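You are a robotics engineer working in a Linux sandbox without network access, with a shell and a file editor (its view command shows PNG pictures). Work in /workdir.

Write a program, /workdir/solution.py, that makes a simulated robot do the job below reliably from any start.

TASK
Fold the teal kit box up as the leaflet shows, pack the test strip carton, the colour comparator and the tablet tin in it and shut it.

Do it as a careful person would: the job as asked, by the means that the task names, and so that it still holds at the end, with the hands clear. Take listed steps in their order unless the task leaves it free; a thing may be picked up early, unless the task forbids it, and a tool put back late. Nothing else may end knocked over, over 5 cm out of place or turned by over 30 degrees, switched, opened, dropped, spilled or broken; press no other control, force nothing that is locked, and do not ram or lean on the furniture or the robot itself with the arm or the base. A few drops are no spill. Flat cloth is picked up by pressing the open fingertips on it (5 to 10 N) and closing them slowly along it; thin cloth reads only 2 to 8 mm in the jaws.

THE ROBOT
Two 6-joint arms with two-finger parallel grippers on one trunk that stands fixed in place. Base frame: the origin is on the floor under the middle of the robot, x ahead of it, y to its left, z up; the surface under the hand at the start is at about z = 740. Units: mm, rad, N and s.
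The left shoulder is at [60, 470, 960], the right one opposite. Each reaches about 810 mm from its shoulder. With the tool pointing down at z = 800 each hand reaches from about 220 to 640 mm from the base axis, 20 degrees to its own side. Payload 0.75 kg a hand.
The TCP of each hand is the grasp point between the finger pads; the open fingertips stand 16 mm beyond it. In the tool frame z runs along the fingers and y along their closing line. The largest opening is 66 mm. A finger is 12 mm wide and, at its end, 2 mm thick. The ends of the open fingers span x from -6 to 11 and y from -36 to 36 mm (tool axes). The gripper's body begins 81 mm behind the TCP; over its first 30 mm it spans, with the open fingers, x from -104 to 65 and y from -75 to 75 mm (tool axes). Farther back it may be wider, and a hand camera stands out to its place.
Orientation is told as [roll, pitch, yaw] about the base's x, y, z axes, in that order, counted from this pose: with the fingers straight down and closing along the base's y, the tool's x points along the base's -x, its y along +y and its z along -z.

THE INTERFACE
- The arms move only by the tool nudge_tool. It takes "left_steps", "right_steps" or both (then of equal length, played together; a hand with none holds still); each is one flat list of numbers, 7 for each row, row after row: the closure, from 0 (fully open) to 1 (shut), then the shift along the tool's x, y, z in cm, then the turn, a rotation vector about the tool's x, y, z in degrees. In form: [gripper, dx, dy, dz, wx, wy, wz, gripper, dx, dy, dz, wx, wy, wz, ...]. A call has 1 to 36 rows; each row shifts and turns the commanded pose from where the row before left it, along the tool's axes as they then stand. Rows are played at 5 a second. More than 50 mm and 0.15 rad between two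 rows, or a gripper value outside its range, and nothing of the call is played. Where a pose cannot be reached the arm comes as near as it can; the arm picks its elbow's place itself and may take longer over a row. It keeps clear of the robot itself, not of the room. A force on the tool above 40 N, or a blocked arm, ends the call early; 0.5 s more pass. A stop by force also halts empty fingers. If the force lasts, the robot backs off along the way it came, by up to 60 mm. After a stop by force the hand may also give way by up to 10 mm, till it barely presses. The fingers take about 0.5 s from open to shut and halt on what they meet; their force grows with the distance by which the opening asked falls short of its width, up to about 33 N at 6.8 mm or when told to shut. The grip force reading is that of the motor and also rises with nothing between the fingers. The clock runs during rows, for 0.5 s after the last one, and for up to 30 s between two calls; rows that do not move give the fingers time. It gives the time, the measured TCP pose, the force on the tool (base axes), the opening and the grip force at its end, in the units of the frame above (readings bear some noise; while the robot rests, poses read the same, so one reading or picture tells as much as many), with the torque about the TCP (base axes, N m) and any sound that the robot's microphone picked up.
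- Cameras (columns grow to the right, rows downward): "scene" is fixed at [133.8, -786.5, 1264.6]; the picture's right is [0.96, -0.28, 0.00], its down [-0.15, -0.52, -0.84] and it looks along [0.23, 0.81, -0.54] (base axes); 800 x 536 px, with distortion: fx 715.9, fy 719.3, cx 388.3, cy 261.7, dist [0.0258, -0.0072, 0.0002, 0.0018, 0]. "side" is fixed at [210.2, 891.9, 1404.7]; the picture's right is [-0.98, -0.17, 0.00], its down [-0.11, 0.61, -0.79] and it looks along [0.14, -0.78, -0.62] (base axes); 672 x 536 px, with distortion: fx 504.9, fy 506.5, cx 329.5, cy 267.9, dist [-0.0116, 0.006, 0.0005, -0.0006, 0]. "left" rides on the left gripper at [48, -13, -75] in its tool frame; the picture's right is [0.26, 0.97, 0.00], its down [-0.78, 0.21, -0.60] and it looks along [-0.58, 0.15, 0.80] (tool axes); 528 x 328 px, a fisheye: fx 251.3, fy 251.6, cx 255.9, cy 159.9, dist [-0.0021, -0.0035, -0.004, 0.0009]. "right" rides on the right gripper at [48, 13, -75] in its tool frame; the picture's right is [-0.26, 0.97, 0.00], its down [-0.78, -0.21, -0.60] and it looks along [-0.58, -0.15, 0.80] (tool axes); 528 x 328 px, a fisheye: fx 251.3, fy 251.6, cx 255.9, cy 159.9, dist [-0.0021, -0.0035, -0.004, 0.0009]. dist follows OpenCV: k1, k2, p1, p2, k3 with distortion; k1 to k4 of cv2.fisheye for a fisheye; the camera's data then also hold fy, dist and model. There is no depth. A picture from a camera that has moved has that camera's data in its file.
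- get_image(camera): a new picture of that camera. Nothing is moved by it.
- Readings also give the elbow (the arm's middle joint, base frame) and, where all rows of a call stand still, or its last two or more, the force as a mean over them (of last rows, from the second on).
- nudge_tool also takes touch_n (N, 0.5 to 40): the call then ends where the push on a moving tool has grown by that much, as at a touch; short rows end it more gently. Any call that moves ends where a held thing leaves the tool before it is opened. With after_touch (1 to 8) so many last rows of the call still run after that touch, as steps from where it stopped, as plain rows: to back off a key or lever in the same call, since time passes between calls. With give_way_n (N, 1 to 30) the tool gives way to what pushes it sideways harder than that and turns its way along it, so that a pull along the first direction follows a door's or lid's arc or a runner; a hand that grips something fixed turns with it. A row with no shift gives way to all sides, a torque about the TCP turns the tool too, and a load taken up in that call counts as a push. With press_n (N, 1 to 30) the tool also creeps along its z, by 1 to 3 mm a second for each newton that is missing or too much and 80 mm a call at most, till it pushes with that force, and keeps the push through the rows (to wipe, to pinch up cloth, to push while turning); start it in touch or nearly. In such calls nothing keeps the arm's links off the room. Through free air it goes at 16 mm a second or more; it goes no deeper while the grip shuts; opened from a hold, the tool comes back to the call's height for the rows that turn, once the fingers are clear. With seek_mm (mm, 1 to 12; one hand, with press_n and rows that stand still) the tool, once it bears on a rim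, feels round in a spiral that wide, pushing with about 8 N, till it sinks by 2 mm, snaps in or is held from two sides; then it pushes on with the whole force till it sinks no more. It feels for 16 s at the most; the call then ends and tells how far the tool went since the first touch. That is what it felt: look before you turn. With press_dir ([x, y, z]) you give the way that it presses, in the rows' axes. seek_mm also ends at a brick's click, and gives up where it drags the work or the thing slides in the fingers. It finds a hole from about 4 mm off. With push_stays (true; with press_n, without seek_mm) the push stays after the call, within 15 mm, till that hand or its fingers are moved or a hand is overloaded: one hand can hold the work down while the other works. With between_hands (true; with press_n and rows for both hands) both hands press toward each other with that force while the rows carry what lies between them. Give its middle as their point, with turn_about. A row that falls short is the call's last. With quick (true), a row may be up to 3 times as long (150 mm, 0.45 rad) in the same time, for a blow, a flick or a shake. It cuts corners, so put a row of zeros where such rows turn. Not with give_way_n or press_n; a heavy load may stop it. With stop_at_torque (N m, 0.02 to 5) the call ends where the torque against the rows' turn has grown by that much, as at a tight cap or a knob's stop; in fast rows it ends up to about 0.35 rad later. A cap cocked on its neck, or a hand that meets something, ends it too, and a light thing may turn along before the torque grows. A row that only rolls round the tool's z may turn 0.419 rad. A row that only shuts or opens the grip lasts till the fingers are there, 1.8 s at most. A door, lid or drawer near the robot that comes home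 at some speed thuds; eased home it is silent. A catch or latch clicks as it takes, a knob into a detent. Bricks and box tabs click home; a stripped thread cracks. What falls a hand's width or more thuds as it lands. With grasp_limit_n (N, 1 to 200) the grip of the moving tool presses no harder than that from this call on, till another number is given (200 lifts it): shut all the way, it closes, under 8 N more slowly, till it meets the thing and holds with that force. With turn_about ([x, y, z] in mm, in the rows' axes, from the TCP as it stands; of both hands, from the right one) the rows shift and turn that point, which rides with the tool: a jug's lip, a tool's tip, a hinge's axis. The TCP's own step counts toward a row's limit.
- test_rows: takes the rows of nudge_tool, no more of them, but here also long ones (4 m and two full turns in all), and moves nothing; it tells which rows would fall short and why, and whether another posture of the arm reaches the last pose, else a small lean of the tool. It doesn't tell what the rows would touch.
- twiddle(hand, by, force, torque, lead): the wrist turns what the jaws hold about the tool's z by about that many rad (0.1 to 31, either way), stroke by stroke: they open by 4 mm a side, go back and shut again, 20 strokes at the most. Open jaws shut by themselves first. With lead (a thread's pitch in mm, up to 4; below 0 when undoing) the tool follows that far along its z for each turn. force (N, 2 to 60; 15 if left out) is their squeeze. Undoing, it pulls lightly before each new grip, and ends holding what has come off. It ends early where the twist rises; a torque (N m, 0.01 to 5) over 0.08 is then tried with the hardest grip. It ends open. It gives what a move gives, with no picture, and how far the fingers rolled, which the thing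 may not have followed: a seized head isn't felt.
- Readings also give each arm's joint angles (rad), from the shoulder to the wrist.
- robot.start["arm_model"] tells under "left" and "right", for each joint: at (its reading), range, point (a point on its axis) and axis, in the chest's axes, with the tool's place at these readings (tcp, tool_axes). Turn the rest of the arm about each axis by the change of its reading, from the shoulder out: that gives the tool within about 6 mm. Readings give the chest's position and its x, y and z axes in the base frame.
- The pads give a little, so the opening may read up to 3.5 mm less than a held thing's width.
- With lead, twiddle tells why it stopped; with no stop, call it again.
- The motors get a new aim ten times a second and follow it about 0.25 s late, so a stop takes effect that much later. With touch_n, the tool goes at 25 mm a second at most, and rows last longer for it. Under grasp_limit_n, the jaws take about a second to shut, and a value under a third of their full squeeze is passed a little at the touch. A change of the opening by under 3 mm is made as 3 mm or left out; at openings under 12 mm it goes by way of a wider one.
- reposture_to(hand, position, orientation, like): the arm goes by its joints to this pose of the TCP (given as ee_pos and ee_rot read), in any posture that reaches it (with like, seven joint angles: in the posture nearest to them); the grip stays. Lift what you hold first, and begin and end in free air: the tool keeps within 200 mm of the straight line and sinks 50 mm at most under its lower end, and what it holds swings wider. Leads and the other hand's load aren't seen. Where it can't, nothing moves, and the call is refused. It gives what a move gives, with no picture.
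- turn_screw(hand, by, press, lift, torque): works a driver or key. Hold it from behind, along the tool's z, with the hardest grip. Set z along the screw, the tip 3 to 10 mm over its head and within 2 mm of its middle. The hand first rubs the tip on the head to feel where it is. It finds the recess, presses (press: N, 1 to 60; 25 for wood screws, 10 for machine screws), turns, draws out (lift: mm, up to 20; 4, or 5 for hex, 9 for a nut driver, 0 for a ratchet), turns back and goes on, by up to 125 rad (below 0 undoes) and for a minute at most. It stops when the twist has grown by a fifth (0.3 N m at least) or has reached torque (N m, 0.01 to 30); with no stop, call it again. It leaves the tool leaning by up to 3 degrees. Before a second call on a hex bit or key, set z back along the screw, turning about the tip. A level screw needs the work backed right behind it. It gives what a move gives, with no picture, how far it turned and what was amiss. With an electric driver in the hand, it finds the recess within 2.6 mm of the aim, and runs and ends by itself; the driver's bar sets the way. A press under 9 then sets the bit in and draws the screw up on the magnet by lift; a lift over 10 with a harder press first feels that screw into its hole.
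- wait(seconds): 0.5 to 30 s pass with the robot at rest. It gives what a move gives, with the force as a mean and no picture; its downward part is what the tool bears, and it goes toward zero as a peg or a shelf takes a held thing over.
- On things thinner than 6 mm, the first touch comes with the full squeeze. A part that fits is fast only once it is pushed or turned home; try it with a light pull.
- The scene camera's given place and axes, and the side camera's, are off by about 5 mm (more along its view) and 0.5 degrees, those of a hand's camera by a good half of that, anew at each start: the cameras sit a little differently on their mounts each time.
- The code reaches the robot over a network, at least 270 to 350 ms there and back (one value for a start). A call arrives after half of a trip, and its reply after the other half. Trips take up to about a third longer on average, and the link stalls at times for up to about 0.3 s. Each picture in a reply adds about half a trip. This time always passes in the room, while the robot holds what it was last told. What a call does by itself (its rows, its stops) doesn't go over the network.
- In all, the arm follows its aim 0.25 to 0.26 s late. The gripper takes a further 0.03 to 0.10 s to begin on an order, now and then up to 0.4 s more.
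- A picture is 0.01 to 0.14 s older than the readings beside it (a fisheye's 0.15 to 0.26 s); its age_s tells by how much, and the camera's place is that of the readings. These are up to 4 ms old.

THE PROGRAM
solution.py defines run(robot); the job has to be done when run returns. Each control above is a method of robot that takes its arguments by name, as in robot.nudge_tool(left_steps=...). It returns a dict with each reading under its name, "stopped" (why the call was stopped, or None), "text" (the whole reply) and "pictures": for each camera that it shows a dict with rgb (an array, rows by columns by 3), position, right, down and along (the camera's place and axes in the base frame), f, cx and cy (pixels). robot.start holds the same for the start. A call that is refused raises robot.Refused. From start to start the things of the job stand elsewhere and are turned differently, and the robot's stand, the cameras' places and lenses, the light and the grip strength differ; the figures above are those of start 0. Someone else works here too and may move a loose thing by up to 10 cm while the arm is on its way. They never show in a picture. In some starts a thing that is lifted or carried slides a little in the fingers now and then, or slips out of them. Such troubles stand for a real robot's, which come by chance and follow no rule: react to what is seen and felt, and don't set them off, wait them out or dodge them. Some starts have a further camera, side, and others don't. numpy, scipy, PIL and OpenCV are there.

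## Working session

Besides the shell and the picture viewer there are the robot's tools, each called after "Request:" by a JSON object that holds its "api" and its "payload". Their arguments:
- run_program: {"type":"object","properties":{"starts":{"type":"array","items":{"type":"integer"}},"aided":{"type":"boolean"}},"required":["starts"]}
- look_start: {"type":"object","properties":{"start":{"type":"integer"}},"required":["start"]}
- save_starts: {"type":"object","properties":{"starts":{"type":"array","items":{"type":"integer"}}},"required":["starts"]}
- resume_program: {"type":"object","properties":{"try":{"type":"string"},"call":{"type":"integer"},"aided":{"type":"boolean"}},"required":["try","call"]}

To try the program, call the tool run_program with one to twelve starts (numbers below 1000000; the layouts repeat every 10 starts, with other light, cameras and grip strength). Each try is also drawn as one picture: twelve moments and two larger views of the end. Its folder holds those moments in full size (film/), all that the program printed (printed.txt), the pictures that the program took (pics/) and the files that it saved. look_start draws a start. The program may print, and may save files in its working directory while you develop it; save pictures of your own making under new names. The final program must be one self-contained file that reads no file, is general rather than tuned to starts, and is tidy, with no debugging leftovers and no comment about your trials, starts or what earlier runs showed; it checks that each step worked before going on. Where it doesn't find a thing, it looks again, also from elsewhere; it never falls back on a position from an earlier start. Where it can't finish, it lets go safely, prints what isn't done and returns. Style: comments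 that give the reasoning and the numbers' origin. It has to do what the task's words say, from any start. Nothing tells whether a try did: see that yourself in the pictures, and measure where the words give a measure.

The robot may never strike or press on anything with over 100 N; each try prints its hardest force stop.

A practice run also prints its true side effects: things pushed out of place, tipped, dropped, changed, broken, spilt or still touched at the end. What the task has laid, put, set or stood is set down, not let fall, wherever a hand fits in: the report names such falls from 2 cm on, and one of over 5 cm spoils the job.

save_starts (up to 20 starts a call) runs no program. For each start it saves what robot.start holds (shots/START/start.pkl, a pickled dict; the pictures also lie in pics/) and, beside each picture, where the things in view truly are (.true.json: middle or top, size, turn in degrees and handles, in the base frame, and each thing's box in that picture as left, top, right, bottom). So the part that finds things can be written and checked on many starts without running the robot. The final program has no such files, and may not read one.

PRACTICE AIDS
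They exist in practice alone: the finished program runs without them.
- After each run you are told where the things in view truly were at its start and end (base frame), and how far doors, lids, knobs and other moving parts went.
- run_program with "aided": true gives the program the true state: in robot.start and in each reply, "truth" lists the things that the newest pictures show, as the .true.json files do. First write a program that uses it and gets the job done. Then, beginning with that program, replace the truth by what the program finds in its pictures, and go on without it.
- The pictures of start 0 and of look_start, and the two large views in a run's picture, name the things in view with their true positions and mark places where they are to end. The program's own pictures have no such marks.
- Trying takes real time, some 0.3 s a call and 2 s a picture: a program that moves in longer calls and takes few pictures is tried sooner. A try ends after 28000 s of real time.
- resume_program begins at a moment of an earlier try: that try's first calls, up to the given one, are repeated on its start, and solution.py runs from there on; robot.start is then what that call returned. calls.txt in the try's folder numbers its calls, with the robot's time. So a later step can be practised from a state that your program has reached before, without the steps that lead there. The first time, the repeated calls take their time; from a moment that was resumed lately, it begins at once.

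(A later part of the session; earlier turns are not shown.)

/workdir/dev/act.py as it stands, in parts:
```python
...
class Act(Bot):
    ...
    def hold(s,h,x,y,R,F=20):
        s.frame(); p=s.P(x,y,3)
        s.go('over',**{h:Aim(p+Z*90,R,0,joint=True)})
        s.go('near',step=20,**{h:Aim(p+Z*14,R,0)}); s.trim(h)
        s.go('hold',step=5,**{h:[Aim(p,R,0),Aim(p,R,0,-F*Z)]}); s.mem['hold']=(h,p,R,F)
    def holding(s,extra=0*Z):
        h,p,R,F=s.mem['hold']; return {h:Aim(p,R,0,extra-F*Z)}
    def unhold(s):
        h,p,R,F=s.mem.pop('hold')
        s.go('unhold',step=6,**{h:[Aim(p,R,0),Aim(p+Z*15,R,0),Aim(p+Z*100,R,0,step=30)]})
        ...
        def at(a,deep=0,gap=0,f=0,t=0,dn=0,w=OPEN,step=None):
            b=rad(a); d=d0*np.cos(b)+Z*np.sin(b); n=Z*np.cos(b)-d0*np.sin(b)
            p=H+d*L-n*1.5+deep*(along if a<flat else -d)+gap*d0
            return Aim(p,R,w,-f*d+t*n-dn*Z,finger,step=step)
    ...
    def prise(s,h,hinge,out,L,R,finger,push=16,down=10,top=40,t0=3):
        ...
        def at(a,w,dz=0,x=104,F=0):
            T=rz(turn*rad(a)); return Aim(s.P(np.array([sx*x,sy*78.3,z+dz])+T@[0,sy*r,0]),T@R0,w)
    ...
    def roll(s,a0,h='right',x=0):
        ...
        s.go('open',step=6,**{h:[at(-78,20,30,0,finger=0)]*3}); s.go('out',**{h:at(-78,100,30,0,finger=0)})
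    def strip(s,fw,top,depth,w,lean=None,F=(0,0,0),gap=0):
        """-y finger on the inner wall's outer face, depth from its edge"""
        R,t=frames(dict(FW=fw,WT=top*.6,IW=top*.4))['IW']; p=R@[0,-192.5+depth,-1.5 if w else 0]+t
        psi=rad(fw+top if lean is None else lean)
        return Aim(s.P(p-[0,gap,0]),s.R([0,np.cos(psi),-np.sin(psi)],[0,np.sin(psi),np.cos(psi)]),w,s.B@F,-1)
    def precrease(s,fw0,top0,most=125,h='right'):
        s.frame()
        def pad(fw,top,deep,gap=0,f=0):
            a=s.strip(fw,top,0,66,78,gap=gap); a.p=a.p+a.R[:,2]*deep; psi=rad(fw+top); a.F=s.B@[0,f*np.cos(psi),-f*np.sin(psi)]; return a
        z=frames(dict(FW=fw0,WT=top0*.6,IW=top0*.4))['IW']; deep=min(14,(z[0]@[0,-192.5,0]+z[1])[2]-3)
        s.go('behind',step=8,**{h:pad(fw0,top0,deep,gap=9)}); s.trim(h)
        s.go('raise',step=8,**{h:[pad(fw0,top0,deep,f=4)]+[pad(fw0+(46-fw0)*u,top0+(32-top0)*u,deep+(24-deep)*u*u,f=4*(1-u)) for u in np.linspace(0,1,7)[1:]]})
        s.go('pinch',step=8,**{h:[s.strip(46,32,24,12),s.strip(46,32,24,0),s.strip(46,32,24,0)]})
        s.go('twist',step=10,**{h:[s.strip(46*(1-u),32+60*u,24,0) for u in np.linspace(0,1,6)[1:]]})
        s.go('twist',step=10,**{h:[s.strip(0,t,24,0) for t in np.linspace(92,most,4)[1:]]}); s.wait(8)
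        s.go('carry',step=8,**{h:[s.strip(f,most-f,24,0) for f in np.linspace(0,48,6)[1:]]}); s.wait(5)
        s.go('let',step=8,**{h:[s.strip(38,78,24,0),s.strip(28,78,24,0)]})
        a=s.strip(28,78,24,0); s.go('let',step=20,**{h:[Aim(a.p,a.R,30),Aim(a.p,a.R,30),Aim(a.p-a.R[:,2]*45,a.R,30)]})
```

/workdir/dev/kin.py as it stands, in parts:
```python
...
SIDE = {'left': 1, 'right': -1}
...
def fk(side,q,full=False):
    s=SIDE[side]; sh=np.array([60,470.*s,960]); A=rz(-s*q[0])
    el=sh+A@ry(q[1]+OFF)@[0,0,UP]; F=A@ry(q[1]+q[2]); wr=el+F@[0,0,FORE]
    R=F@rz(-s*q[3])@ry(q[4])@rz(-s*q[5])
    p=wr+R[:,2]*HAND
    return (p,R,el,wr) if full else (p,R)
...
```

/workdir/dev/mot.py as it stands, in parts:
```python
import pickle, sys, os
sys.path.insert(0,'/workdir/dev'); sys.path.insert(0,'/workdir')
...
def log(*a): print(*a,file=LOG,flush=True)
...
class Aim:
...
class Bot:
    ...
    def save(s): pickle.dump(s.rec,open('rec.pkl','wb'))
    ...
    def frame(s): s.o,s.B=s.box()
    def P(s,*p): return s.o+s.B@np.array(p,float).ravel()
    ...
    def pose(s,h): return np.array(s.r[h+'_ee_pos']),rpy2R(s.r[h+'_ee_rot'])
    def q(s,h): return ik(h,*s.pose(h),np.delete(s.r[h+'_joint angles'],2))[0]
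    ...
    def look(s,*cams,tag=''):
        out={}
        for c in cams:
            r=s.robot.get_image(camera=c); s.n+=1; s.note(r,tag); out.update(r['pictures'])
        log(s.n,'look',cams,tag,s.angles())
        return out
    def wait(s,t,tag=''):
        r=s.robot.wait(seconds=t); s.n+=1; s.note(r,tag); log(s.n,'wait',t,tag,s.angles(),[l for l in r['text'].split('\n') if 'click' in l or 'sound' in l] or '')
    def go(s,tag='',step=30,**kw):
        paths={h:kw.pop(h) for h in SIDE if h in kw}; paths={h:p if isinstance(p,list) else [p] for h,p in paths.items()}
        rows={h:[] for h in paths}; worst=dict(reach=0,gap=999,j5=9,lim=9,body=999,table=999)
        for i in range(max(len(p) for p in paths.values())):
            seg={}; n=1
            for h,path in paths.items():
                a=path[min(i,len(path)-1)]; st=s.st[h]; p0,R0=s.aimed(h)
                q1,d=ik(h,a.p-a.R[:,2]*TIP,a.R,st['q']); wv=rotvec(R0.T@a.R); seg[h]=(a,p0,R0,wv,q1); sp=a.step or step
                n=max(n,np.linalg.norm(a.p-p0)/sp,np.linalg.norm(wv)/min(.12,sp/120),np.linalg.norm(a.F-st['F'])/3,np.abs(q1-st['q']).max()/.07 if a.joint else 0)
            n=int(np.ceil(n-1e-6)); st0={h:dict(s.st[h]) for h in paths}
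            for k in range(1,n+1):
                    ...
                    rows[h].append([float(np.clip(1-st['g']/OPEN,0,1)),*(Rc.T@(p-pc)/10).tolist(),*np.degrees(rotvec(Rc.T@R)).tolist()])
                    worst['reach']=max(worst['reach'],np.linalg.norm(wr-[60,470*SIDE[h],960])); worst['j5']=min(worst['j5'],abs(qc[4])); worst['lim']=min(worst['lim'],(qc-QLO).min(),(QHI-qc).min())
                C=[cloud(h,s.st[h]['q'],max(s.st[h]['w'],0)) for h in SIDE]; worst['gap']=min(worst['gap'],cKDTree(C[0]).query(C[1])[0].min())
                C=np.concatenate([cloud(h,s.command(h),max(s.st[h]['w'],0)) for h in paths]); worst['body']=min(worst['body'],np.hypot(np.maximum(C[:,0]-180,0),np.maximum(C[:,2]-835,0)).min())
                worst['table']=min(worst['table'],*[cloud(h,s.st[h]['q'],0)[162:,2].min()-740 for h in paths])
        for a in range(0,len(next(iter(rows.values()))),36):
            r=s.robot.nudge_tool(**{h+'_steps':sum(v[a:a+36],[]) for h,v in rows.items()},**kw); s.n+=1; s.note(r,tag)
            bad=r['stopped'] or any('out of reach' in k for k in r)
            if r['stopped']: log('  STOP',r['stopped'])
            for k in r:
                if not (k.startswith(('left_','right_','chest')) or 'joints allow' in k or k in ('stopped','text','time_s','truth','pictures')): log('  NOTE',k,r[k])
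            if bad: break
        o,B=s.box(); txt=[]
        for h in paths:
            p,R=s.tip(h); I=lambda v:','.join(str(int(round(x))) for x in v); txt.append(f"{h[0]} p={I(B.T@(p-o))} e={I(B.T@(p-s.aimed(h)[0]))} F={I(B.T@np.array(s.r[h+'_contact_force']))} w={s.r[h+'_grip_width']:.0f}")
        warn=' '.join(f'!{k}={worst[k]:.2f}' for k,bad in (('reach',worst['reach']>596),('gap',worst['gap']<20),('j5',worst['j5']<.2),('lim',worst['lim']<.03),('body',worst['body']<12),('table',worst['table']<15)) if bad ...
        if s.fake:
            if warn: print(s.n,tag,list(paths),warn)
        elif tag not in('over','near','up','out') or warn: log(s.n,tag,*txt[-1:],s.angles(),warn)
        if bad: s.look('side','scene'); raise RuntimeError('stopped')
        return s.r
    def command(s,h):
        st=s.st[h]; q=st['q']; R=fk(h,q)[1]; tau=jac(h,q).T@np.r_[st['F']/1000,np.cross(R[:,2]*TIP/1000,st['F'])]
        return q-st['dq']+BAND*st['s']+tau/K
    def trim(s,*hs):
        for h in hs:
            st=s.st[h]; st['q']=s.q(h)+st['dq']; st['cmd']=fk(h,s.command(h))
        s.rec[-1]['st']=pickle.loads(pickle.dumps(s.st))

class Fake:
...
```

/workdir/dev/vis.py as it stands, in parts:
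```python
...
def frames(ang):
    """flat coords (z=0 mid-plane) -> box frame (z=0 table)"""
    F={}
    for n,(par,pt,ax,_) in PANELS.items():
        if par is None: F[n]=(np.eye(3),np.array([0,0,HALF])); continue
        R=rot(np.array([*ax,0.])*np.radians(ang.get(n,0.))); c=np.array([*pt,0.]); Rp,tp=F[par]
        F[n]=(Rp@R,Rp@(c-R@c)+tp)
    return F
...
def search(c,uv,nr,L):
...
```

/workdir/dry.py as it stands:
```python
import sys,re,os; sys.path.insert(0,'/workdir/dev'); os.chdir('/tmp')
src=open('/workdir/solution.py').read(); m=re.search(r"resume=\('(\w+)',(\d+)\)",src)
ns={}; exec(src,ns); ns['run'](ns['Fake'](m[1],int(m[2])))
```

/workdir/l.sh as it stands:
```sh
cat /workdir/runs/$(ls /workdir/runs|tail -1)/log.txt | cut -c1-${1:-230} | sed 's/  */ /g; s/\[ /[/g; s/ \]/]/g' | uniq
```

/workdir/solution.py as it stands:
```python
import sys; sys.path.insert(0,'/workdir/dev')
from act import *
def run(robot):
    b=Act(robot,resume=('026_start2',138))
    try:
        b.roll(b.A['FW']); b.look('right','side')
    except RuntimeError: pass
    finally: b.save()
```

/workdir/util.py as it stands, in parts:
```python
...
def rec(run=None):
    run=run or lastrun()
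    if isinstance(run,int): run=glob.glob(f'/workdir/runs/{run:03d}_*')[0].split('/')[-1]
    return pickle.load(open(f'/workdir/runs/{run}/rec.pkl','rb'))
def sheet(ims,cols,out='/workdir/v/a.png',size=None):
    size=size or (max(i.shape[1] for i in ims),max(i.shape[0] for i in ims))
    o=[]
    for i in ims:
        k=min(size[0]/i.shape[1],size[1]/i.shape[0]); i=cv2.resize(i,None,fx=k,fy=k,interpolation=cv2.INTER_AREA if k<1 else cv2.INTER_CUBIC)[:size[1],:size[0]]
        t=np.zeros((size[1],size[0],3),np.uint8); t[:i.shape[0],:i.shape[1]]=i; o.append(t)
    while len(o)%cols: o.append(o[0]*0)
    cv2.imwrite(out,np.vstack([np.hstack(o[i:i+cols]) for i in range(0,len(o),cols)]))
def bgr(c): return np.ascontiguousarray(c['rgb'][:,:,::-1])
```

```bash
cd /workdir; python - <<'E'
s=open('dev/mot.py').read()
s=s.replace("import pickle, sys, os","import pickle, sys, os, re")
s=s.replace("        rows={h:[] for h in paths}; worst=","        rows={h:[] for h in paths}; leg=[]; worst=")
s=s.replace("                u=k/n\n","                u=k/n; leg.append(i)\n")
s=s.replace("""            if bad: break
""","""            if r['stopped']:
                for h in paths: s.resync(h)
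                if 'left the tool' in r['stopped']:
                    i=leg[a+int(re.search(r'row (\\d+)',r['stopped'])[1])-1]
                    return s.go(tag,step,**{h:p[min(i,len(p)-1):] for h,p in paths.items()},**kw)
            if bad: break
""")
s=s.replace("if r['stopped']: log('  STOP',r['stopped'])","if r['stopped']: log('  STOP',r['stopped'][:90])")
s=s.replace("if not (k.startswith(('left_','right_','chest'))","if not (k.startswith(('left_','right_','chest','stopped in'))")
s=s.replace("return q-st['dq']+BAND*st['s']+tau/K","return q-st['dq']+BAND*st['s']+tau/K+st['bias']")
s=s.replace("""            st=s.st[h]; st['q']=s.q(h)+st['dq']; st['cmd']=fk(h,s.command(h))
        s.rec[-1]['st']=pickle.loads(pickle.dumps(s.st))
""","""            st=s.st[h]; old=s.command(h); st['q']=s.q(h)+st['dq']; st['bias']=st['bias']+old-s.command(h)
        s.rec[-1]['st']=pickle.loads(pickle.dumps(s.st))
    def resync(s,h):
        s.st[h].update(q=s.q(h)+s.st[h]['dq'],cmd=s.pose(h),s=np.zeros(6),F=np.zeros(3),bias=np.zeros(6),w=s.r[h+'_grip_width'],g=s.r[h+'_grip_width'])
        s.rec[-1]['st']=pickle.loads(pickle.dumps(s.st))
""")
open('dev/mot.py','w').write(s)
E
python dry.py
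```

```text
(no output)
```

Request:
{"api": "resume_program", "payload": {"try": "026_start2", "call": 138, "aided": true}}

```text
start 2: the program ran to its end; ended at 472 s after 23 calls; force stops 0; side effects: none; picture: runs/030_start2/film.png
truly, at the start (base frame, mm): teal kit box middle [346.0, -6.0, 741.0], turned 5.0 degrees; test strip carton middle [358.0, -247.0, 750.0], turned -178.0 degrees; teal kit box inside top [346.0, -4.0, 743.0], turned 5.0 degrees; colour comparator middle [433.0, 404.0, 751.0], turned 116.0 degrees; tablet tin middle [469.0, -274.0, 750.0], turned 74.0 degrees; teal kit box inner wall middle [360.0, -173.0, 741.0], turned to -0.0 degrees (shut 90.0, open 0.0); teal kit box wall top middle [358.0, -144.0, 741.0], turned to -0.0 degrees (shut 90.0, open 0.0); teal kit box front wall middle [355.0, -114.0, 741.0], turned to -0.0 degrees (shut 90.0, open 0.0); teal kit box back wall middle [337.0, 102.0, 741.0], turned to -0.0 degrees (shut 90.0, open 0.0); teal kit box lid middle [328.0, 204.0, 741.0], turned to 0.0 degrees (shut 90.0, open 0.0); teal kit box left front ear middle [227.0, -124.0, 741.0], turned to -0.0 degrees (shut 90.0, open 0.0); teal kit box right front ear middle [483.0, -103.0, 741.0], turned to -0.0 degrees (shut 90.0, open 0.0); teal kit box left back ear middle [209.0, 90.0, 741.0], turned to 0.0 degrees (shut 90.0, open 0.0); teal kit box right back ear middle [465.0, 112.0, 741.0], turned to 0.0 degrees (shut 90.0, open 0.0); teal kit box left lid wing middle [211.0, 198.0, 741.0], turned to 0.0 degrees (shut 90.0, open 0.0); teal kit box right lid wing middle [445.0, 218.0, 741.0], turned to 0.0 degrees (shut 90.0, open 0.0)
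truly, at the end (base frame, mm): teal kit box middle [371.0, -14.0, 742.0], turned -4.0 degrees; test strip carton middle [358.0, -247.0, 750.0], turned -178.0 degrees; teal kit box inside top [371.0, -12.0, 743.0], turned -4.0 degrees; colour comparator middle [433.0, 404.0, 751.0], turned 116.0 degrees; tablet tin middle [469.0, -274.0, 750.0], turned 74.0 degrees; teal kit box back wall middle [378.0, 94.0, 742.0], turned to -0.0 degrees (shut 90.0, open 0.0); teal kit box inner wall middle [364.0, -104.0, 800.0], turned to 71.7 degrees (shut 90.0, open 0.0); teal kit box right back ear middle [453.0, 59.0, 773.0], turned to 89.0 degrees (shut 90.0, open 0.0); teal kit box left back ear middle [300.0, 71.0, 772.0], turned to 88.5 degrees (shut 90.0, open 0.0); teal kit box wall top middle [362.0, -128.0, 787.0], turned to 32.8 degrees (shut 90.0, open 0.0); teal kit box front wall middle [364.0, -111.0, 762.0], turned to 51.9 degrees (shut 90.0, open 0.0); teal kit box right front ear middle [442.0, -98.0, 773.0], turned to 87.6 degrees (shut 90.0, open 0.0); teal kit box left front ear middle [289.0, -87.0, 772.0], turned to 87.4 degrees (shut 90.0, open 0.0); teal kit box right side middle [477.0, -21.0, 768.0], turned to 79.8 degrees (shut 90.0, open 0.0); teal kit box left side middle [265.0, -6.0, 768.0], turned to 81.4 degrees (shut 90.0, open 0.0); teal kit box lid middle [386.0, 197.0, 741.0], turned to 0.0 degrees (shut 90.0, open 0.0)
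truly, parts that move: teal kit box inner wall turns from 90 (shut) to 0 (open) degrees: -0 at the start, -0 to 123.9 on the way, 71.7 at the end; teal kit box wall top turns from 90 (shut) to 0 (open) degrees: -0 at the start, -0 to 59.3 on the way, 32.8 at the end; teal kit box front wall turns from 90 (shut) to 0 (open) degrees: -0 at the start, -0 to 90.8 on the way, 51.9 at the end; teal kit box back wall turns from 90 (shut) to 0 (open) degrees: -0 at the start, -0.3 to 0.1 on the way, -0 at the end; teal kit box lid turns from 90 (shut) to 0 (open) degrees: 0 at the start, -0.1 to 0 on the way, 0 at the end; teal kit box left front ear turns from 90 (shut) to 0 (open) degrees: -0 at the start, -0 to 92.8 on the way, 87.4 at the end; teal kit box right front ear turns from 90 (shut) to 0 (open) degrees: -0 at the start, -0 to 92.5 on the way, 87.6 at the end; teal kit box left back ear turns from 90 (shut) to 0 (open) degrees: 0 at the start, 0 to 89 on the way, 88.5 at the end
```

```bash
cd /workdir; ./l.sh
```

```text
141 under r p=3,-93,44 e=3,-6,-6 F=1,-3,-8 w=66 LS=81 RS=80 LFE=89 RFE=90 LBE=89 RBE=89 FW=37 WT=9 IW=62 box=[374 1 741 -4 0] 
142 raise r p=1,-74,70 e=1,-1,1 F=2,-1,2 w=66 FW=74 
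143 raise r p=0,-72,74 e=0,0,1 F=1,-1,2 w=66 FW=82 
144 lower r p=4,-70,56 e=4,0,3 F=-3,-8,5 w=66 
145 roll r p=2,-65,43 e=2,0,1 F=0,-6,-4 w=60 WT=12 IW=82 
 STOP stopped in row 7 (right hand): the held thing left the tool; the commanded pose is now the
147 roll r p=1,-63,37 e=1,0,3 F=1,2,6 w=52 FW=89 WT=14 IW=94 
 STOP stopped in row 7 (right hand): the held thing left the tool; the commanded pose is now the
149 roll r p=3,-62,33 e=3,2,7 F=-4,-7,9 w=44 RS=82 WT=15 IW=105 
 STOP stopped in row 3 (right hand): the held thing left the tool; the commanded pose is now the
151 roll r p=3,-65,29 e=4,2,7 F=-4,-7,7 w=35 LS=84 RS=84 WT=23 IW=113 
152 roll r p=3,-69,27 e=4,3,9 F=-4,-7,11 w=26 LS=86 RS=86 WT=33 IW=117 
153 roll r p=3,-74,26 e=4,4,9 F=4,8,5 w=17 WT=39 IW=124 box=[375 3 741 -4 0] 
154 roll r p=4,-77,25 e=4,3,9 F=6,8,4 w=9 LS=87 RS=87 FW=91 WT=53 
155 look ('right',) WT=56
156 wait 3 WT=59 IW=121 
157 wait 5 
158 open r p=2,-68,25 e=1,-2,5 F=-2,-2,0 w=30 FW=88 WT=46 IW=103 box=[372 -11 741 -4 0] 
161 look ('right', 'side') LS=81 RS=80 RFE=88 FW=52 WT=33 IW=72 box=[371 -14 742 -4 0]
```

```bash
cd /workdir; python - <<'E'
s=open('dev/mot.py').read()
s=s.replace("""                for h in paths: s.resync(h)
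""","""                for h in SIDE: s.resync(h)
                if 'hold' in s.mem and s.mem['hold'][0] not in paths: s.go('rehold',**s.holding())
""")
open('dev/mot.py','w').write(s)
s=open('dev/act.py').read()
a=s.index("        s.go('raise',step=8,**{h:[pad(fw0,top0,deep,f=4)]")
s=s[:a]+'''        s.go('raise',step=8,**{h:[pad(fw0,top0,deep,f=3)]+[pad(fw0+(40-fw0)*u,top0+(15-top0)*u,deep+(14-deep)*u,f=3*(1-u)) for u in np.linspace(0,1,5)[1:]]}); s.trim(h)
        s.go('raise',step=8,**{h:[pad(52,15,20),pad(62,16,35)]}); s.trim(h)
        D=57; P=lambda f,t,w=0: s.strip(f,t,D,w,split=1)
        s.go('pinch',step=8,**{h:[P(62,16,40),P(64,14,12),P(64,14,0),P(64,14,0)]})
        s.go('twist',step=10,**{h:[P(64-58*u,14+72*u) for u in np.linspace(0,1,6)[1:]]})
        s.go('twist',step=10,**{h:[P(6,t) for t in np.linspace(86,most-6,4)[1:]]}); s.wait(8)
        s.go('let',step=8,**{h:[P(20,90),P(30,72)]})
        a=P(30,72); s.go('let',step=20,**{h:[Aim(a.p,a.R,30),Aim(a.p,a.R,30),Aim(a.p-a.R[:,2]*80,a.R,30)]})
'''
s=s.replace("def strip(s,fw,top,depth,w,lean=None,F=(0,0,0),gap=0)","def strip(s,fw,top,depth,w,lean=None,F=(0,0,0),gap=0,split=.6)")
s=s.replace("R,t=frames(dict(FW=fw,WT=top*.6,IW=top*.4))['IW']; p=R@[0,-192.5+depth","R,t=frames(dict(FW=fw,WT=top*split,IW=top*(1-split)))['IW']; p=R@[0,-192.5+depth")
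open('dev/act.py','w').write(s)
E
cat > solution.py <<'E'
import sys; sys.path.insert(0,'/workdir/dev')
from act import *
def run(robot):
    b=Act(robot,resume=('022_start2',115))
    try:
        b.frame()
        b.hold('left',0,40,b.R([.15,-.8,-1],[-1,0,0]),20)
        R=b.R([0,.21,-1],[0,1,0]); e=((0,-118),(0,-1),74.5,R,-1)
        for push in (15,20):
            b.prise('right',*e,push=push,down=6,t0=2,top=30); b.look('right')
            f0,t0=(b.A['FW'],b.A['IW']+b.A['WT']) if not b.fake else (10,10)
            if f0+t0/2>3.5: break
        else: return
        b.precrease(f0,t0); b.look('right')
        b.roll(b.A['FW'] if not b.fake else 28); b.look('right','side')
    except RuntimeError: pass
    finally: b.save()
E
python dry.py
```

```text
(no output)
```

Request:
{"api": "resume_program", "payload": {"try": "022_start2", "call": 115, "aided": true}}

```text
start 2: the program ran to its end; ended at 467 s after 45 calls; force stops 0; side effects: kit box is still touched; picture: runs/031_start2/film.png
truly, at the start (base frame, mm): teal kit box middle [346.0, -6.0, 741.0], turned 5.0 degrees; test strip carton middle [358.0, -247.0, 750.0], turned -178.0 degrees; teal kit box inside top [346.0, -4.0, 743.0], turned 5.0 degrees; colour comparator middle [433.0, 404.0, 751.0], turned 116.0 degrees; tablet tin middle [469.0, -274.0, 750.0], turned 74.0 degrees; teal kit box inner wall middle [360.0, -173.0, 741.0], turned to -0.0 degrees (shut 90.0, open 0.0); teal kit box wall top middle [358.0, -144.0, 741.0], turned to -0.0 degrees (shut 90.0, open 0.0); teal kit box front wall middle [355.0, -114.0, 741.0], turned to -0.0 degrees (shut 90.0, open 0.0); teal kit box back wall middle [337.0, 102.0, 741.0], turned to -0.0 degrees (shut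 90.0, open 0.0); teal kit box lid middle [328.0, 204.0, 741.0], turned to 0.0 degrees (shut 90.0, open 0.0); teal kit box left front ear middle [227.0, -124.0, 741.0], turned to -0.0 degrees (shut 90.0, open 0.0); teal kit box right front ear middle [483.0, -103.0, 741.0], turned to -0.0 degrees (shut 90.0, open 0.0); teal kit box left back ear middle [209.0, 90.0, 741.0], turned to 0.0 degrees (shut 90.0, open 0.0); teal kit box right back ear middle [465.0, 112.0, 741.0], turned to 0.0 degrees (shut 90.0, open 0.0); teal kit box left lid wing middle [211.0, 198.0, 741.0], turned to 0.0 degrees (shut 90.0, open 0.0); teal kit box right lid wing middle [445.0, 218.0, 741.0], turned to 0.0 degrees (shut 90.0, open 0.0)
truly, at the end (base frame, mm): teal kit box middle [373.0, 2.0, 741.0], turned -4.0 degrees; test strip carton middle [358.0, -247.0, 750.0], turned -178.0 degrees; teal kit box inside top [374.0, 4.0, 743.0], turned -4.0 degrees; colour comparator middle [433.0, 404.0, 751.0], turned 116.0 degrees; tablet tin middle [469.0, -274.0, 750.0], turned 74.0 degrees; teal kit box inner wall middle [367.0, -87.0, 801.0], turned to 40.8 degrees (shut 90.0, open 0.0); teal kit box back wall middle [381.0, 110.0, 742.0], turned to 0.2 degrees (shut 90.0, open 0.0); teal kit box wall top middle [366.0, -111.0, 786.0], turned to 61.7 degrees (shut 90.0, open 0.0); teal kit box left back ear middle [302.0, 86.0, 772.0], turned to 89.0 degrees (shut 90.0, open 0.0); teal kit box right back ear middle [456.0, 75.0, 773.0], turned to 89.4 degrees (shut 90.0, open 0.0); teal kit box front wall middle [367.0, -96.0, 762.0], turned to 51.2 degrees (shut 90.0, open 0.0); teal kit box right front ear middle [445.0, -82.0, 773.0], turned to 88.0 degrees (shut 90.0, open 0.0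); teal kit box left front ear middle [292.0, -72.0, 772.0], turned to 87.9 degrees (shut 90.0, open 0.0); teal kit box left side middle [268.0, 9.0, 768.0], turned to 81.4 degrees (shut 90.0, open 0.0); teal kit box right side middle [479.0, -5.0, 768.0], turned to 79.8 degrees (shut 90.0, open 0.0); teal kit box lid middle [388.0, 213.0, 742.0], turned to -0.3 degrees (shut 90.0, open 0.0)
truly, parts that move: teal kit box inner wall turns from 90 (shut) to 0 (open) degrees: -0 at the start, -0 to 72 on the way, 40.8 at the end; teal kit box wall top turns from 90 (shut) to 0 (open) degrees: -0 at the start, -0 to 104.7 on the way, 61.7 at the end; teal kit box front wall turns from 90 (shut) to 0 (open) degrees: -0 at the start, -0.1 to 91 on the way, 51.2 at the end; teal kit box back wall turns from 90 (shut) to 0 (open) degrees: -0 at the start, -0 to 0.2 on the way, 0.2 at the end; teal kit box lid turns from 90 (shut) to 0 (open) degrees: 0 at the start, -0.3 to 0 on the way, -0.3 at the end; teal kit box left front ear turns from 90 (shut) to 0 (open) degrees: -0 at the start, -0 to 103.3 on the way, 87.9 at the end; teal kit box right front ear turns from 90 (shut) to 0 (open) degrees: -0 at the start, -0 to 107 on the way, 88 at the end; teal kit box left back ear turns from 90 (shut) to 0 (open) degrees: 0 at the start, 0 to 89.1 on the way, 89 at the end
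```

```bash
cd /workdir; ./l.sh
```

```text
118 hold l p=3,41,4 e=3,-1,1 F=-2,4,23 w=0 LS=81 RS=80 LFE=89 RFE=90 LBE=89 RBE=90 box=[373 1 741 -4 0] 
121 push r p=3,-159,8 e=3,1,1 F=-4,-15,9 w=66 
122 push r p=2,-159,8 e=3,2,1 F=-3,-20,14 w=66 
123 arc r p=3,-146,46 e=4,5,1 F=-1,-14,0 w=66 WT=22 IW=20 
124 wait 3 IW=24 
125 let r p=-1,-170,14 e=0,2,0 F=4,5,-3 w=66 WT=7 IW=8 
126 look ('right',) 
127 behind r p=4,-164,9 e=4,1,0 F=-4,-5,2 w=66 
128 raise r p=-1,-129,70 e=-1,-7,-5 F=-2,-3,-6 w=66 FW=21 WT=19 IW=19 
129 raise r p=6,-83,81 e=6,-2,4 F=-5,-10,3 w=66 FW=54 
130 pinch r p=-2,-101,51 e=-2,4,1 F=6,6,1 w=2 FW=66 WT=10 IW=6 
131 twist r p=-2,-133,11 e=-2,1,3 F=-7,-13,9 w=2 FW=8 WT=76 IW=10 
132 twist r p=-2,-134,13 e=-2,1,5 F=-9,-18,11 w=2 FW=10 WT=102 IW=15 
133 wait 8 WT=105 IW=14 
134 let r p=-2,-129,27 e=-2,0,-2 F=7,6,-1 w=2 FW=25 WT=73 IW=7 
135 let r p=-7,-106,104 e=-7,6,-3 F=0,0,-5 w=30 FW=27 WT=61 
136 look ('right',) 
139 under r p=5,-90,48 e=5,-3,-2 F=1,-2,-7 w=66 FW=42 
140 raise r p=-1,-77,66 e=-1,-3,-3 F=1,-2,2 w=66 FW=70 
141 raise r p=-1,-72,72 e=-1,-1,-1 F=1,-1,2 w=66 FW=82 
142 lower r p=3,-69,56 e=3,1,2 F=-4,-7,5 w=66 LFE=91 RFE=94 FW=85 WT=59 
143 roll r p=5,-64,47 e=5,1,5 F=0,-6,-2 w=63 RS=81 LFE=97 RFE=100 FW=87 WT=64 IW=12 
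144 roll r p=5,-62,42 e=5,2,8 F=-5,-10,5 w=52 LS=86 RS=86 LFE=103 RFE=107 FW=91 WT=72 IW=18 
 STOP stopped in row 8 (right hand): the held thing left the tool; the commanded pose is now the
146 rehold l p=1,41,5 e=2,1,2 F=4,-6,15 w=0 LS=89 RS=89 LFE=89 RFE=89 FW=87 WT=93 IW=26 box=[374 3 741 -4 0] 
147 roll r p=5,-64,30 e=4,2,3 F=3,3,5 w=44 IW=30 
148 roll r p=5,-67,26 e=4,2,4 F=-5,-6,5 w=32 WT=97 IW=43 
 STOP stopped in row 3 (right hand): the held thing left the tool; the commanded pose is now the
150 rehold l p=2,40,4 e=2,1,1 F=-8,9,30 w=0 IW=48 
151 roll r p=4,-71,24 e=3,2,5 F=-3,-6,5 w=24 FW=89 IW=58 
152 roll r p=4,-72,24 e=3,4,6 F=7,11,1 w=20 WT=96 IW=65 
153 roll r p=4,-73,24 e=3,6,8 F=6,12,1 w=19 IW=66 
154 look ('right',) 
155 wait 3 WT=93 IW=69 
156 wait 5 WT=90 IW=72 
157 open r p=2,-76,22 e=1,2,2 F=5,10,-3 w=31 WT=93 IW=67 
160 look ('right', 'side') LS=81 RS=80 LFE=88 FW=51 WT=62 IW=41
```

```bash
cd /workdir; cat > solution.py <<'E'
import sys; sys.path.insert(0,'/workdir/dev')
from act import *
def run(robot):
    b=Act(robot,resume=('031_start2',156))
    def show(): log('   ',b.A['FW'],b.A['WT'],b.A['IW'],b.r['right_grip_width'],b.r['right_grasp_force'],b.T['teal kit box']['tilt'])
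    try:
        b.frame(); R=b.R([0,0,-1],[0,1,0]); at=lambda y,z,w,F=(0,0,0):Aim(b.P(0,y,z),R,w,b.B@F)
        show()
        for k in range(3): b.wait(6); show()
        for z in (16,10,8):
            b.go('ease',step=6,right=[at(-71,22,30),at(-71,22,30)]); show(); b.trim('right')
            b.go('low',step=4,right=[at(-70,z,30)]); show()
            b.go('shut',step=4,right=[at(-76,z,0)]*4); show(); b.wait(3); show()
        b.look('right')
        b.go('open',right=[at(-76,12,40)]*3); b.go('out',right=at(-76,100,40)); b.look('right'); show()
    except RuntimeError: pass
    finally: b.save()
E

```

```text
(no output)
```

Request:
{"api": "resume_program", "payload": {"try": "031_start2", "call": 156, "aided": true}}

```text
start 2: the program ran to its end; ended at 514 s after 19 calls; force stops 0; side effects: kit box is still touched; picture: runs/032_start2/film.png
truly, at the start (base frame, mm): teal kit box middle [346.0, -6.0, 741.0], turned 5.0 degrees; test strip carton middle [358.0, -247.0, 750.0], turned -178.0 degrees; teal kit box inside top [346.0, -4.0, 743.0], turned 5.0 degrees; colour comparator middle [433.0, 404.0, 751.0], turned 116.0 degrees; tablet tin middle [469.0, -274.0, 750.0], turned 74.0 degrees; teal kit box inner wall middle [360.0, -173.0, 741.0], turned to -0.0 degrees (shut 90.0, open 0.0); teal kit box wall top middle [358.0, -144.0, 741.0], turned to -0.0 degrees (shut 90.0, open 0.0); teal kit box front wall middle [355.0, -114.0, 741.0], turned to -0.0 degrees (shut 90.0, open 0.0); teal kit box back wall middle [337.0, 102.0, 741.0], turned to -0.0 degrees (shut 90.0, open 0.0); teal kit box lid middle [328.0, 204.0, 741.0], turned to 0.0 degrees (shut 90.0, open 0.0); teal kit box left front ear middle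 [227.0, -124.0, 741.0], turned to -0.0 degrees (shut 90.0, open 0.0); teal kit box right front ear middle [483.0, -103.0, 741.0], turned to -0.0 degrees (shut 90.0, open 0.0); teal kit box left back ear middle [209.0, 90.0, 741.0], turned to 0.0 degrees (shut 90.0, open 0.0); teal kit box right back ear middle [465.0, 112.0, 741.0], turned to 0.0 degrees (shut 90.0, open 0.0); teal kit box left lid wing middle [211.0, 198.0, 741.0], turned to 0.0 degrees (shut 90.0, open 0.0); teal kit box right lid wing middle [445.0, 218.0, 741.0], turned to 0.0 degrees (shut 90.0, open 0.0)
truly, at the end (base frame, mm): teal kit box middle [375.0, 2.0, 741.0], turned -4.0 degrees; test strip carton middle [358.0, -247.0, 750.0], turned -178.0 degrees; teal kit box inside top [375.0, 4.0, 743.0], turned -4.0 degrees; colour comparator middle [433.0, 404.0, 751.0], turned 116.0 degrees; tablet tin middle [469.0, -274.0, 750.0], turned 74.0 degrees; teal kit box back wall middle [382.0, 110.0, 741.0], turned to 0.2 degrees (shut 90.0, open 0.0); teal kit box inner wall middle [369.0, -84.0, 796.0], turned to 59.8 degrees (shut 90.0, open 0.0); teal kit box wall top middle [368.0, -110.0, 787.0], turned to 54.6 degrees (shut 90.0, open 0.0); teal kit box left back ear middle [306.0, 86.0, 770.0], turned to 88.9 degrees (shut 90.0, open 0.0); teal kit box right back ear middle [454.0, 76.0, 770.0], turned to 89.3 degrees (shut 90.0, open 0.0); teal kit box front wall middle [369.0, -95.0, 763.0], turned to 52.2 degrees (shut 90.0, open 0.0); teal kit box left front ear middle [296.0, -73.0, 770.0], turned to 86.7 degrees (shut 90.0, open 0.0); teal kit box left side middle [272.0, 9.0, 768.0], turned to 85.3 degrees (shut 90.0, open 0.0); teal kit box right front ear middle [444.0,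 -82.0, 770.0], turned to 86.6 degrees (shut 90.0, open 0.0); teal kit box right side middle [478.0, -4.0, 768.0], turned to 85.4 degrees (shut 90.0, open 0.0); teal kit box lid middle [389.0, 213.0, 742.0], turned to -0.2 degrees (shut 90.0, open 0.0)
truly, parts that move: teal kit box inner wall turns from 90 (shut) to 0 (open) degrees: -0 at the start, -0 to 110.4 on the way, 59.8 at the end; teal kit box wall top turns from 90 (shut) to 0 (open) degrees: -0 at the start, -0 to 104.7 on the way, 54.6 at the end; teal kit box front wall turns from 90 (shut) to 0 (open) degrees: -0 at the start, -0.1 to 91 on the way, 52.2 at the end; teal kit box back wall turns from 90 (shut) to 0 (open) degrees: -0 at the start, -0 to 0.2 on the way, 0.2 at the end; teal kit box lid turns from 90 (shut) to 0 (open) degrees: 0 at the start, -0.2 to 0 on the way, -0.2 at the end; teal kit box left front ear turns from 90 (shut) to 0 (open) degrees: -0 at the start, -0 to 103.3 on the way, 86.7 at the end; teal kit box right front ear turns from 90 (shut) to 0 (open) degrees: -0 at the start, -0 to 107 on the way, 86.6 at the end; teal kit box left back ear turns from 90 (shut) to 0 (open) degrees: 0 at the start, 0 to 89.1 on the way, 88.9 at the end
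```

```bash
cd /workdir; ./l.sh
```

```text
 88.8 90.5 72.0 18.3 27.5 0
157 wait 6 LS=90 RS=90 LFE=90 RFE=90 LBE=89 RBE=89 FW=89 WT=88 IW=75 box=[373 2 741 -4 0] 
 88.8 88.2 75.4 17.7 25.9 0
158 wait 6 WT=86 IW=79 
 88.8 86.0 78.6 17.4 23.7 0
159 wait 6 WT=84 IW=82 
 88.8 84.1 81.5 16.7 22.2 0
160 ease r p=1,-71,24 e=2,0,2 F=-4,-8,4 w=30 WT=82 IW=69 
 87.9 82.4 69.4 30.1 0.3 0
161 low r p=-2,-69,16 e=-1,1,0 F=-4,-6,4 w=30 WT=86 
 88.3 85.6 68.5 30.1 0.4 0
162 shut r p=-1,-77,16 e=0,-1,0 F=5,7,2 w=11 LS=88 RS=88 WT=70 IW=106 
 89.7 69.7 106.3 11.2 19.6 0
163 wait 3 IW=109 
 89.9 71.0 109.1 8.1 33.0 0
164 ease r p=0,-72,25 e=1,-1,3 F=-4,-6,0 w=30 
 89.8 69.6 108.6 29.8 0.1 0
165 low r p=0,-71,5 e=1,-1,-5 F=-5,-8,2 w=30 
 89.8 69.6 108.6 29.8 0.1 0
166 shut r p=-3,-78,4 e=-2,-2,-6 F=5,7,0 w=8 
 90.0 70.1 110.0 8.1 33.5 0
167 wait 3 
 90.0 70.2 109.9 8.1 32.9 0
168 ease r p=-2,-74,13 e=-1,-3,-9 F=2,-1,-5 w=30 
 89.8 69.7 108.6 29.8 0.1 0
169 low r p=-2,-67,12 e=-1,2,4 F=-4,-9,5 w=30 
 89.8 69.7 108.6 30.1 1.2 0
170 shut r p=0,-77,10 e=2,-1,2 F=7,9,0 w=8 box=[375 2 741 -4 0] 
 90.0 69.7 110.4 8.1 33.0 0
171 wait 3 
 90.0 69.7 110.4 8.1 32.5 0
172 look ('right',) 
173 open r p=-2,-76,12 e=0,0,0 F=6,9,-5 w=40 IW=89 
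175 look ('right',) LS=85 RS=85 LFE=87 RFE=87 FW=52 WT=55 IW=60
 52.2 54.6 59.8 40.0 0.1 0
```

```bash
cd /workdir; python - <<'E'
from util import *
R=rec(32); e=[e for e in R if e['n']==172][0]
a=cv2.resize(bgr(e['pics']['right']),None,fx=2,fy=2,interpolation=cv2.INTER_CUBIC)
e=[e for e in rec(26) if e['n']==137][0]
b=cv2.resize(bgr(e['pics']['right']),None,fx=2,fy=2,interpolation=cv2.INTER_CUBIC)
sheet([a,b],2)
print(e['T']['inner wall'], e['T']['teal kit box'])
E
```

```text
{'name': 'teal kit box inner wall', 'centre': [364.0, -137.0, 788.0], 'handles': [[364.0, -137.0, 806.0]], 'moves': 'turns', 'axis': [-1.0, 0.07, 0.0], 'pivot': [364.0, -137.0, 761.0], 'now': 62.0, 'shut_open': [90.0, 0.0]} {'name': 'teal kit box', 'centre': [374.0, 1.0, 741.0], 'size': [203.0, 163.0, 3.0], 'yaw': -4.0, 'tilt': 0, 'foot_top_z': [740.0, 743.0]}
```

View /workdir/v/a.png

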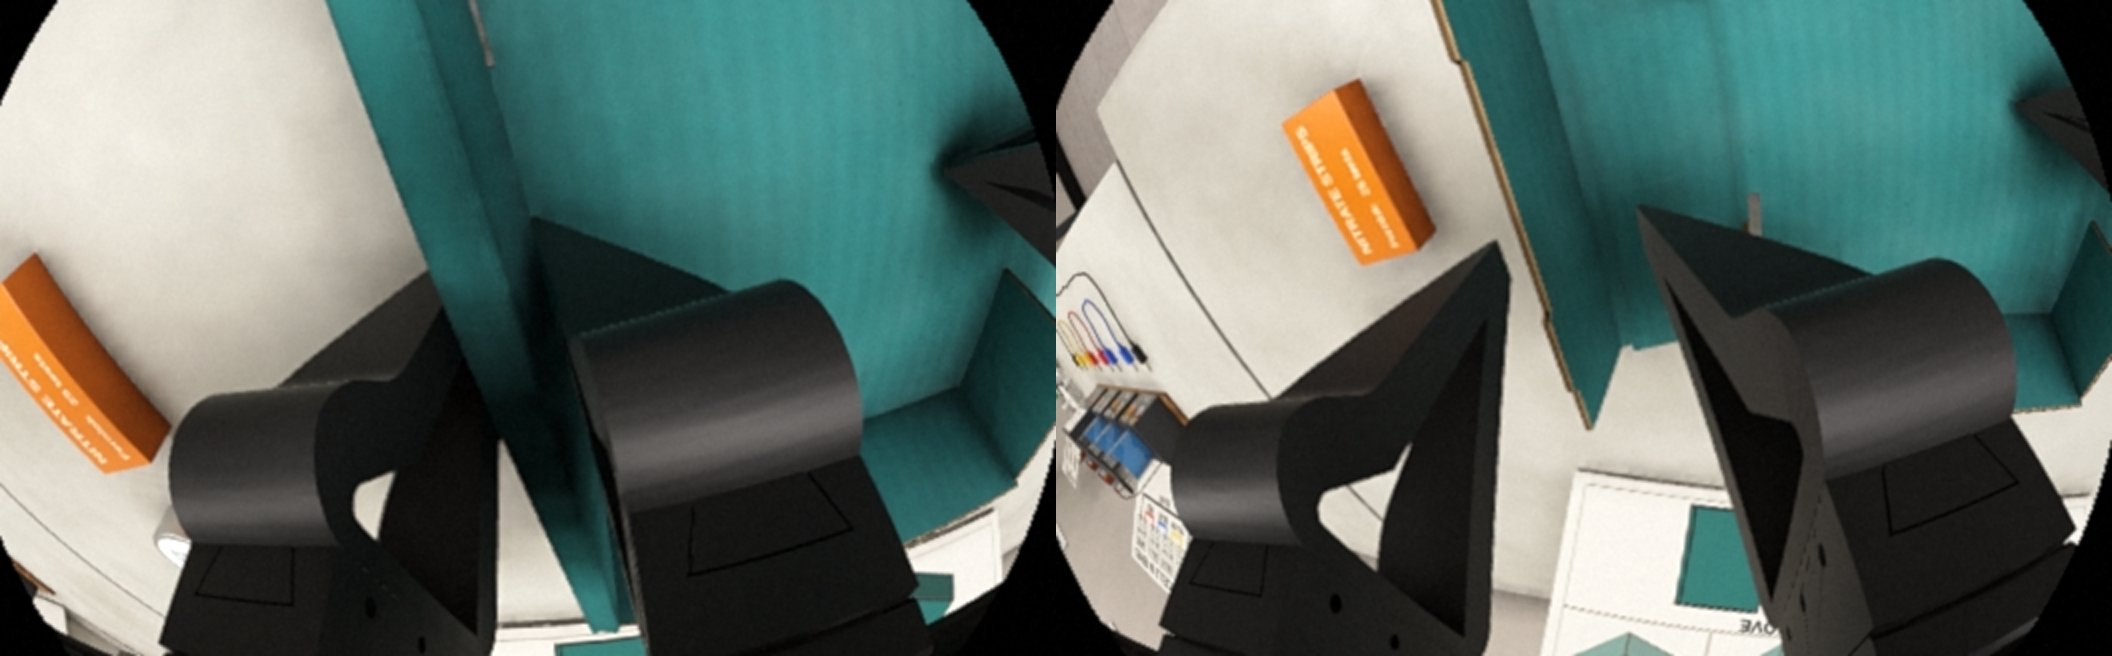

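```bash
cd /workdir; cat > solution.py <<'E'
import sys; sys.path.insert(0,'/workdir/dev')
from act import *
def run(robot):
    b=Act(robot,resume=('032_start2',163))
    def show(): log('   ',b.A['FW'],b.A['WT'],b.A['IW'],b.r['right_grip_width'],b.r['right_grasp_force'],b.T['teal kit box']['tilt'])
    try:
        b.frame(); R=b.R([0,0,-1],[0,1,0]); at=lambda y,z,w,F=(0,0,0):Aim(b.P(0,y,z),R,w,b.B@F)
        b.unhold()
        RL=b.R([.45,-.85,-1],[-1,0,0]); top=lambda z,F=0:Aim(b.P(-62,-77,z),RL,0,-F*Z)
        b.go('over',left=top(100)); b.go('near',step=15,left=top(68)); b.trim('left')
        b.go('ease',step=6,right=[at(-77,16,14)]*3); show()
        for F in (0,5,10,15,20,25):
            b.go('press',step=4,left=[top(58,F)]*2); show()
        b.look('right','left')
        b.go('up',step=6,left=[top(58),top(90)]); show()
        b.go('open',right=[at(-77,16,40)]*3); b.go('out',right=at(-76,100,40)); b.look('right'); show()
    except RuntimeError: pass
    finally: b.save()
E
python dry.py
```

```text
165 over ['left'] !gap=0.66 !j5=0.13
166 near ['left'] !gap=4.21 !j5=0.05
167 ease ['right'] !gap=3.74
168 press ['left'] !gap=3.71 !j5=0.03
169 press ['left'] !gap=4.17 !j5=0.04
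170 press ['left'] !gap=4.17 !j5=0.05
171 press ['left'] !gap=4.17 !j5=0.06
172 press ['left'] !gap=4.17 !j5=0.07
173 press ['left'] !gap=4.17 !j5=0.09 !body=8.98
176 up ['left'] !gap=3.71 !j5=0.03 !body=11.12
177 open ['right'] !gap=4.00
178 out ['right'] !gap=2.02
```

```bash
cd /workdir; python - <<'E'
s=open('solution.py').read()
s=s.replace("Aim(b.P(0,y,z),R,w,b.B@F)","Aim(b.P(60,y,z),R,w,b.B@F)")
s=s.replace("        b.unhold()\n","        b.go('slide',step=8,right=[Aim(b.P(0,-75,16),R,18)]*2+[at(-75,16,18)]); b.trim('right'); show()\n        b.unhold()\n")
s=s.replace("RL=b.R([.45,-.85,-1],[-1,0,0]); top=lambda z,F=0:Aim(b.P(-62,-77,z)","RL=b.R([.2,-.55,-1],[-1,0,0]); top=lambda z,F=0:Aim(b.P(-55,-77,z)")
open('solution.py','w').write(s)
E
python dry.py
```

```text
179 out ['right'] !gap=2.61
```

```bash
cd /workdir; sed -i "s/left=\[top(58),top(90)\]); show()/left=[top(58),top(90)]); show(); b.go('out',left=b.home('left'))/" solution.py; python dry.py
```

```text
(no output)
```

Request:
{"api": "resume_program", "payload": {"try": "032_start2", "call": 163, "aided": true}}

```text
start 2: the program ran to its end; ended at 528 s after 18 calls; force stops 0; side effects: none; picture: runs/033_start2/film.png
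truly, at the start (base frame, mm): teal kit box middle [346.0, -6.0, 741.0], turned 5.0 degrees; test strip carton middle [358.0, -247.0, 750.0], turned -178.0 degrees; teal kit box inside top [346.0, -4.0, 743.0], turned 5.0 degrees; colour comparator middle [433.0, 404.0, 751.0], turned 116.0 degrees; tablet tin middle [469.0, -274.0, 750.0], turned 74.0 degrees; teal kit box inner wall middle [360.0, -173.0, 741.0], turned to -0.0 degrees (shut 90.0, open 0.0); teal kit box wall top middle [358.0, -144.0, 741.0], turned to -0.0 degrees (shut 90.0, open 0.0); teal kit box front wall middle [355.0, -114.0, 741.0], turned to -0.0 degrees (shut 90.0, open 0.0); teal kit box back wall middle [337.0, 102.0, 741.0], turned to -0.0 degrees (shut 90.0, open 0.0); teal kit box lid middle [328.0, 204.0, 741.0], turned to 0.0 degrees (shut 90.0, open 0.0); teal kit box left front ear middle [227.0, -124.0, 741.0], turned to -0.0 degrees (shut 90.0, open 0.0); teal kit box right front ear middle [483.0, -103.0, 741.0], turned to -0.0 degrees (shut 90.0, open 0.0); teal kit box left back ear middle [209.0, 90.0, 741.0], turned to 0.0 degrees (shut 90.0, open 0.0); teal kit box right back ear middle [465.0, 112.0, 741.0], turned to 0.0 degrees (shut 90.0, open 0.0); teal kit box left lid wing middle [211.0, 198.0, 741.0], turned to 0.0 degrees (shut 90.0, open 0.0); teal kit box right lid wing middle [445.0, 218.0, 741.0], turned to 0.0 degrees (shut 90.0, open 0.0)
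truly, at the end (base frame, mm): teal kit box middle [374.0, -1.0, 742.0], turned -4.0 degrees; test strip carton middle [358.0, -247.0, 750.0], turned -178.0 degrees; teal kit box inside top [374.0, 1.0, 743.0], turned -4.0 degrees; colour comparator middle [433.0, 404.0, 751.0], turned 116.0 degrees; tablet tin middle [469.0, -274.0, 750.0], turned 74.0 degrees; teal kit box right front ear middle [442.0, -83.0, 769.0], turned to 89.6 degrees (shut 90.0, open 0.0); teal kit box wall top middle [369.0, -79.0, 796.0], turned to 70.3 degrees (shut 90.0, open 0.0); teal kit box inner wall middle [369.0, -75.0, 771.0], turned to 107.0 degrees (shut 90.0, open 0.0); teal kit box front wall middle [369.0, -82.0, 768.0], turned to 89.7 degrees (shut 90.0, open 0.0); teal kit box right side middle [476.0, -7.0, 768.0], turned to 88.3 degrees (shut 90.0, open 0.0); teal kit box right back ear middle [452.0, 73.0, 769.0], turned to 89.3 degrees (shut 90.0, open 0.0); teal kit box left lid wing middle [271.0, 221.0, 742.0], turned to 0.2 degrees (shut 90.0, open 0.0); teal kit box lid middle [388.0, 210.0, 741.0], turned to 0.0 degrees (shut 90.0, open 0.0); teal kit box left side middle [272.0, 6.0, 768.0], turned to 88.3 degrees (shut 90.0, open 0.0); teal kit box lid flap middle [394.0, 309.0, 742.0], turned to 0.2 degrees (shut 90.0, open 0.0); teal kit box left back ear middle [306.0, 83.0, 769.0], turned to 88.9 degrees (shut 90.0, open 0.0)
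truly, parts that move: teal kit box inner wall turns from 90 (shut) to 0 (open) degrees: -0 at the start, -0 to 109.1 on the way, 107 at the end; teal kit box wall top turns from 90 (shut) to 0 (open) degrees: -0 at the start, -0 to 90.5 on the way, 70.3 at the end; teal kit box front wall turns from 90 (shut) to 0 (open) degrees: -0 at the start, -0 to 89.9 on the way, 89.7 at the end; teal kit box back wall turns from 90 (shut) to 0 (open) degrees: -0 at the start, -0.6 to 0.2 on the way, -0 at the end; teal kit box lid turns from 90 (shut) to 0 (open) degrees: 0 at the start, -0.2 to 0 on the way, 0 at the end; teal kit box left front ear turns from 90 (shut) to 0 (open) degrees: -0 at the start, -0 to 89.9 on the way, 89.6 at the end; teal kit box right front ear turns from 90 (shut) to 0 (open) degrees: -0 at the start, -0 to 89.6 on the way, 89.6 at the end; teal kit box left back ear turns from 90 (shut) to 0 (open) degrees: 0 at the start, 0 to 89 on the way, 88.9 at the end
```

```bash
cd /workdir; ./l.sh
```

```text
164 slide r p=55,-75,12 e=-5,0,-4 F=-7,-9,3 w=18 LS=88 RS=88 LFE=90 LBE=89 RBE=89 FW=90 WT=70 IW=109 box=[374 2 741 -4 0] 
 89.8 69.6 108.6 18.3 0.0 0
165 unhold l p=-1,43,100 e=0,1,-3 F=-2,1,-4 w=0 
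168 ease r p=59,-78,11 e=-1,-2,-5 F=3,6,-4 w=14 
 89.8 69.8 108.1 14.3 0.1 0
169 press l p=-55,-74,58 e=0,2,0 F=-1,3,3 w=0 
 89.8 69.9 107.9 14.3 0.1 0
170 press l p=-55,-75,57 e=1,0,-1 F=1,1,9 w=0 box=[374 0 742 -4 0] 
 89.7 70.1 107.6 14.3 0.0 0
171 press l p=-55,-74,57 e=1,1,-1 F=-1,2,12 w=0 
 89.7 70.2 107.4 14.3 0.0 0
172 press l p=-55,-74,57 e=0,1,-1 F=5,-6,17 w=0 
 89.7 70.3 107.3 14.3 0.1 0
173 press l p=-55,-74,57 e=0,1,-1 F=6,-8,21 w=0 
 89.8 70.3 107.2 14.3 0.0 0
174 press l p=-55,-74,57 e=0,1,-1 F=2,-5,24 w=0 IW=107 
 89.8 70.4 107.1 14.3 0.0 0
176 look ('right', 'left') 
 89.7 70.3 107.0 14.3 0.1 0
179 open r p=61,-77,14 e=1,-3,-2 F=4,6,-3 w=40 
181 look ('right',) 
 89.7 70.3 107.0 40.3 0.0 0
```

```bash
cd /workdir; python - <<'E'
from util import *
R=rec(33)
ims=[cv2.resize(bgr(p),None,fx=2,fy=2,interpolation=cv2.INTER_CUBIC) for e in R if e['n']>163 for p in (e['pics'] or {}).values()]
sheet(ims,2)
E
tail -5 runs/033_start2/calls.txt | cut -c1-200
```

```text
177 517.9 s nudge_tool
178 524.1 s nudge_tool
179 526.1 s nudge_tool
180 527.6 s nudge_tool
181 527.9 s get_image
```

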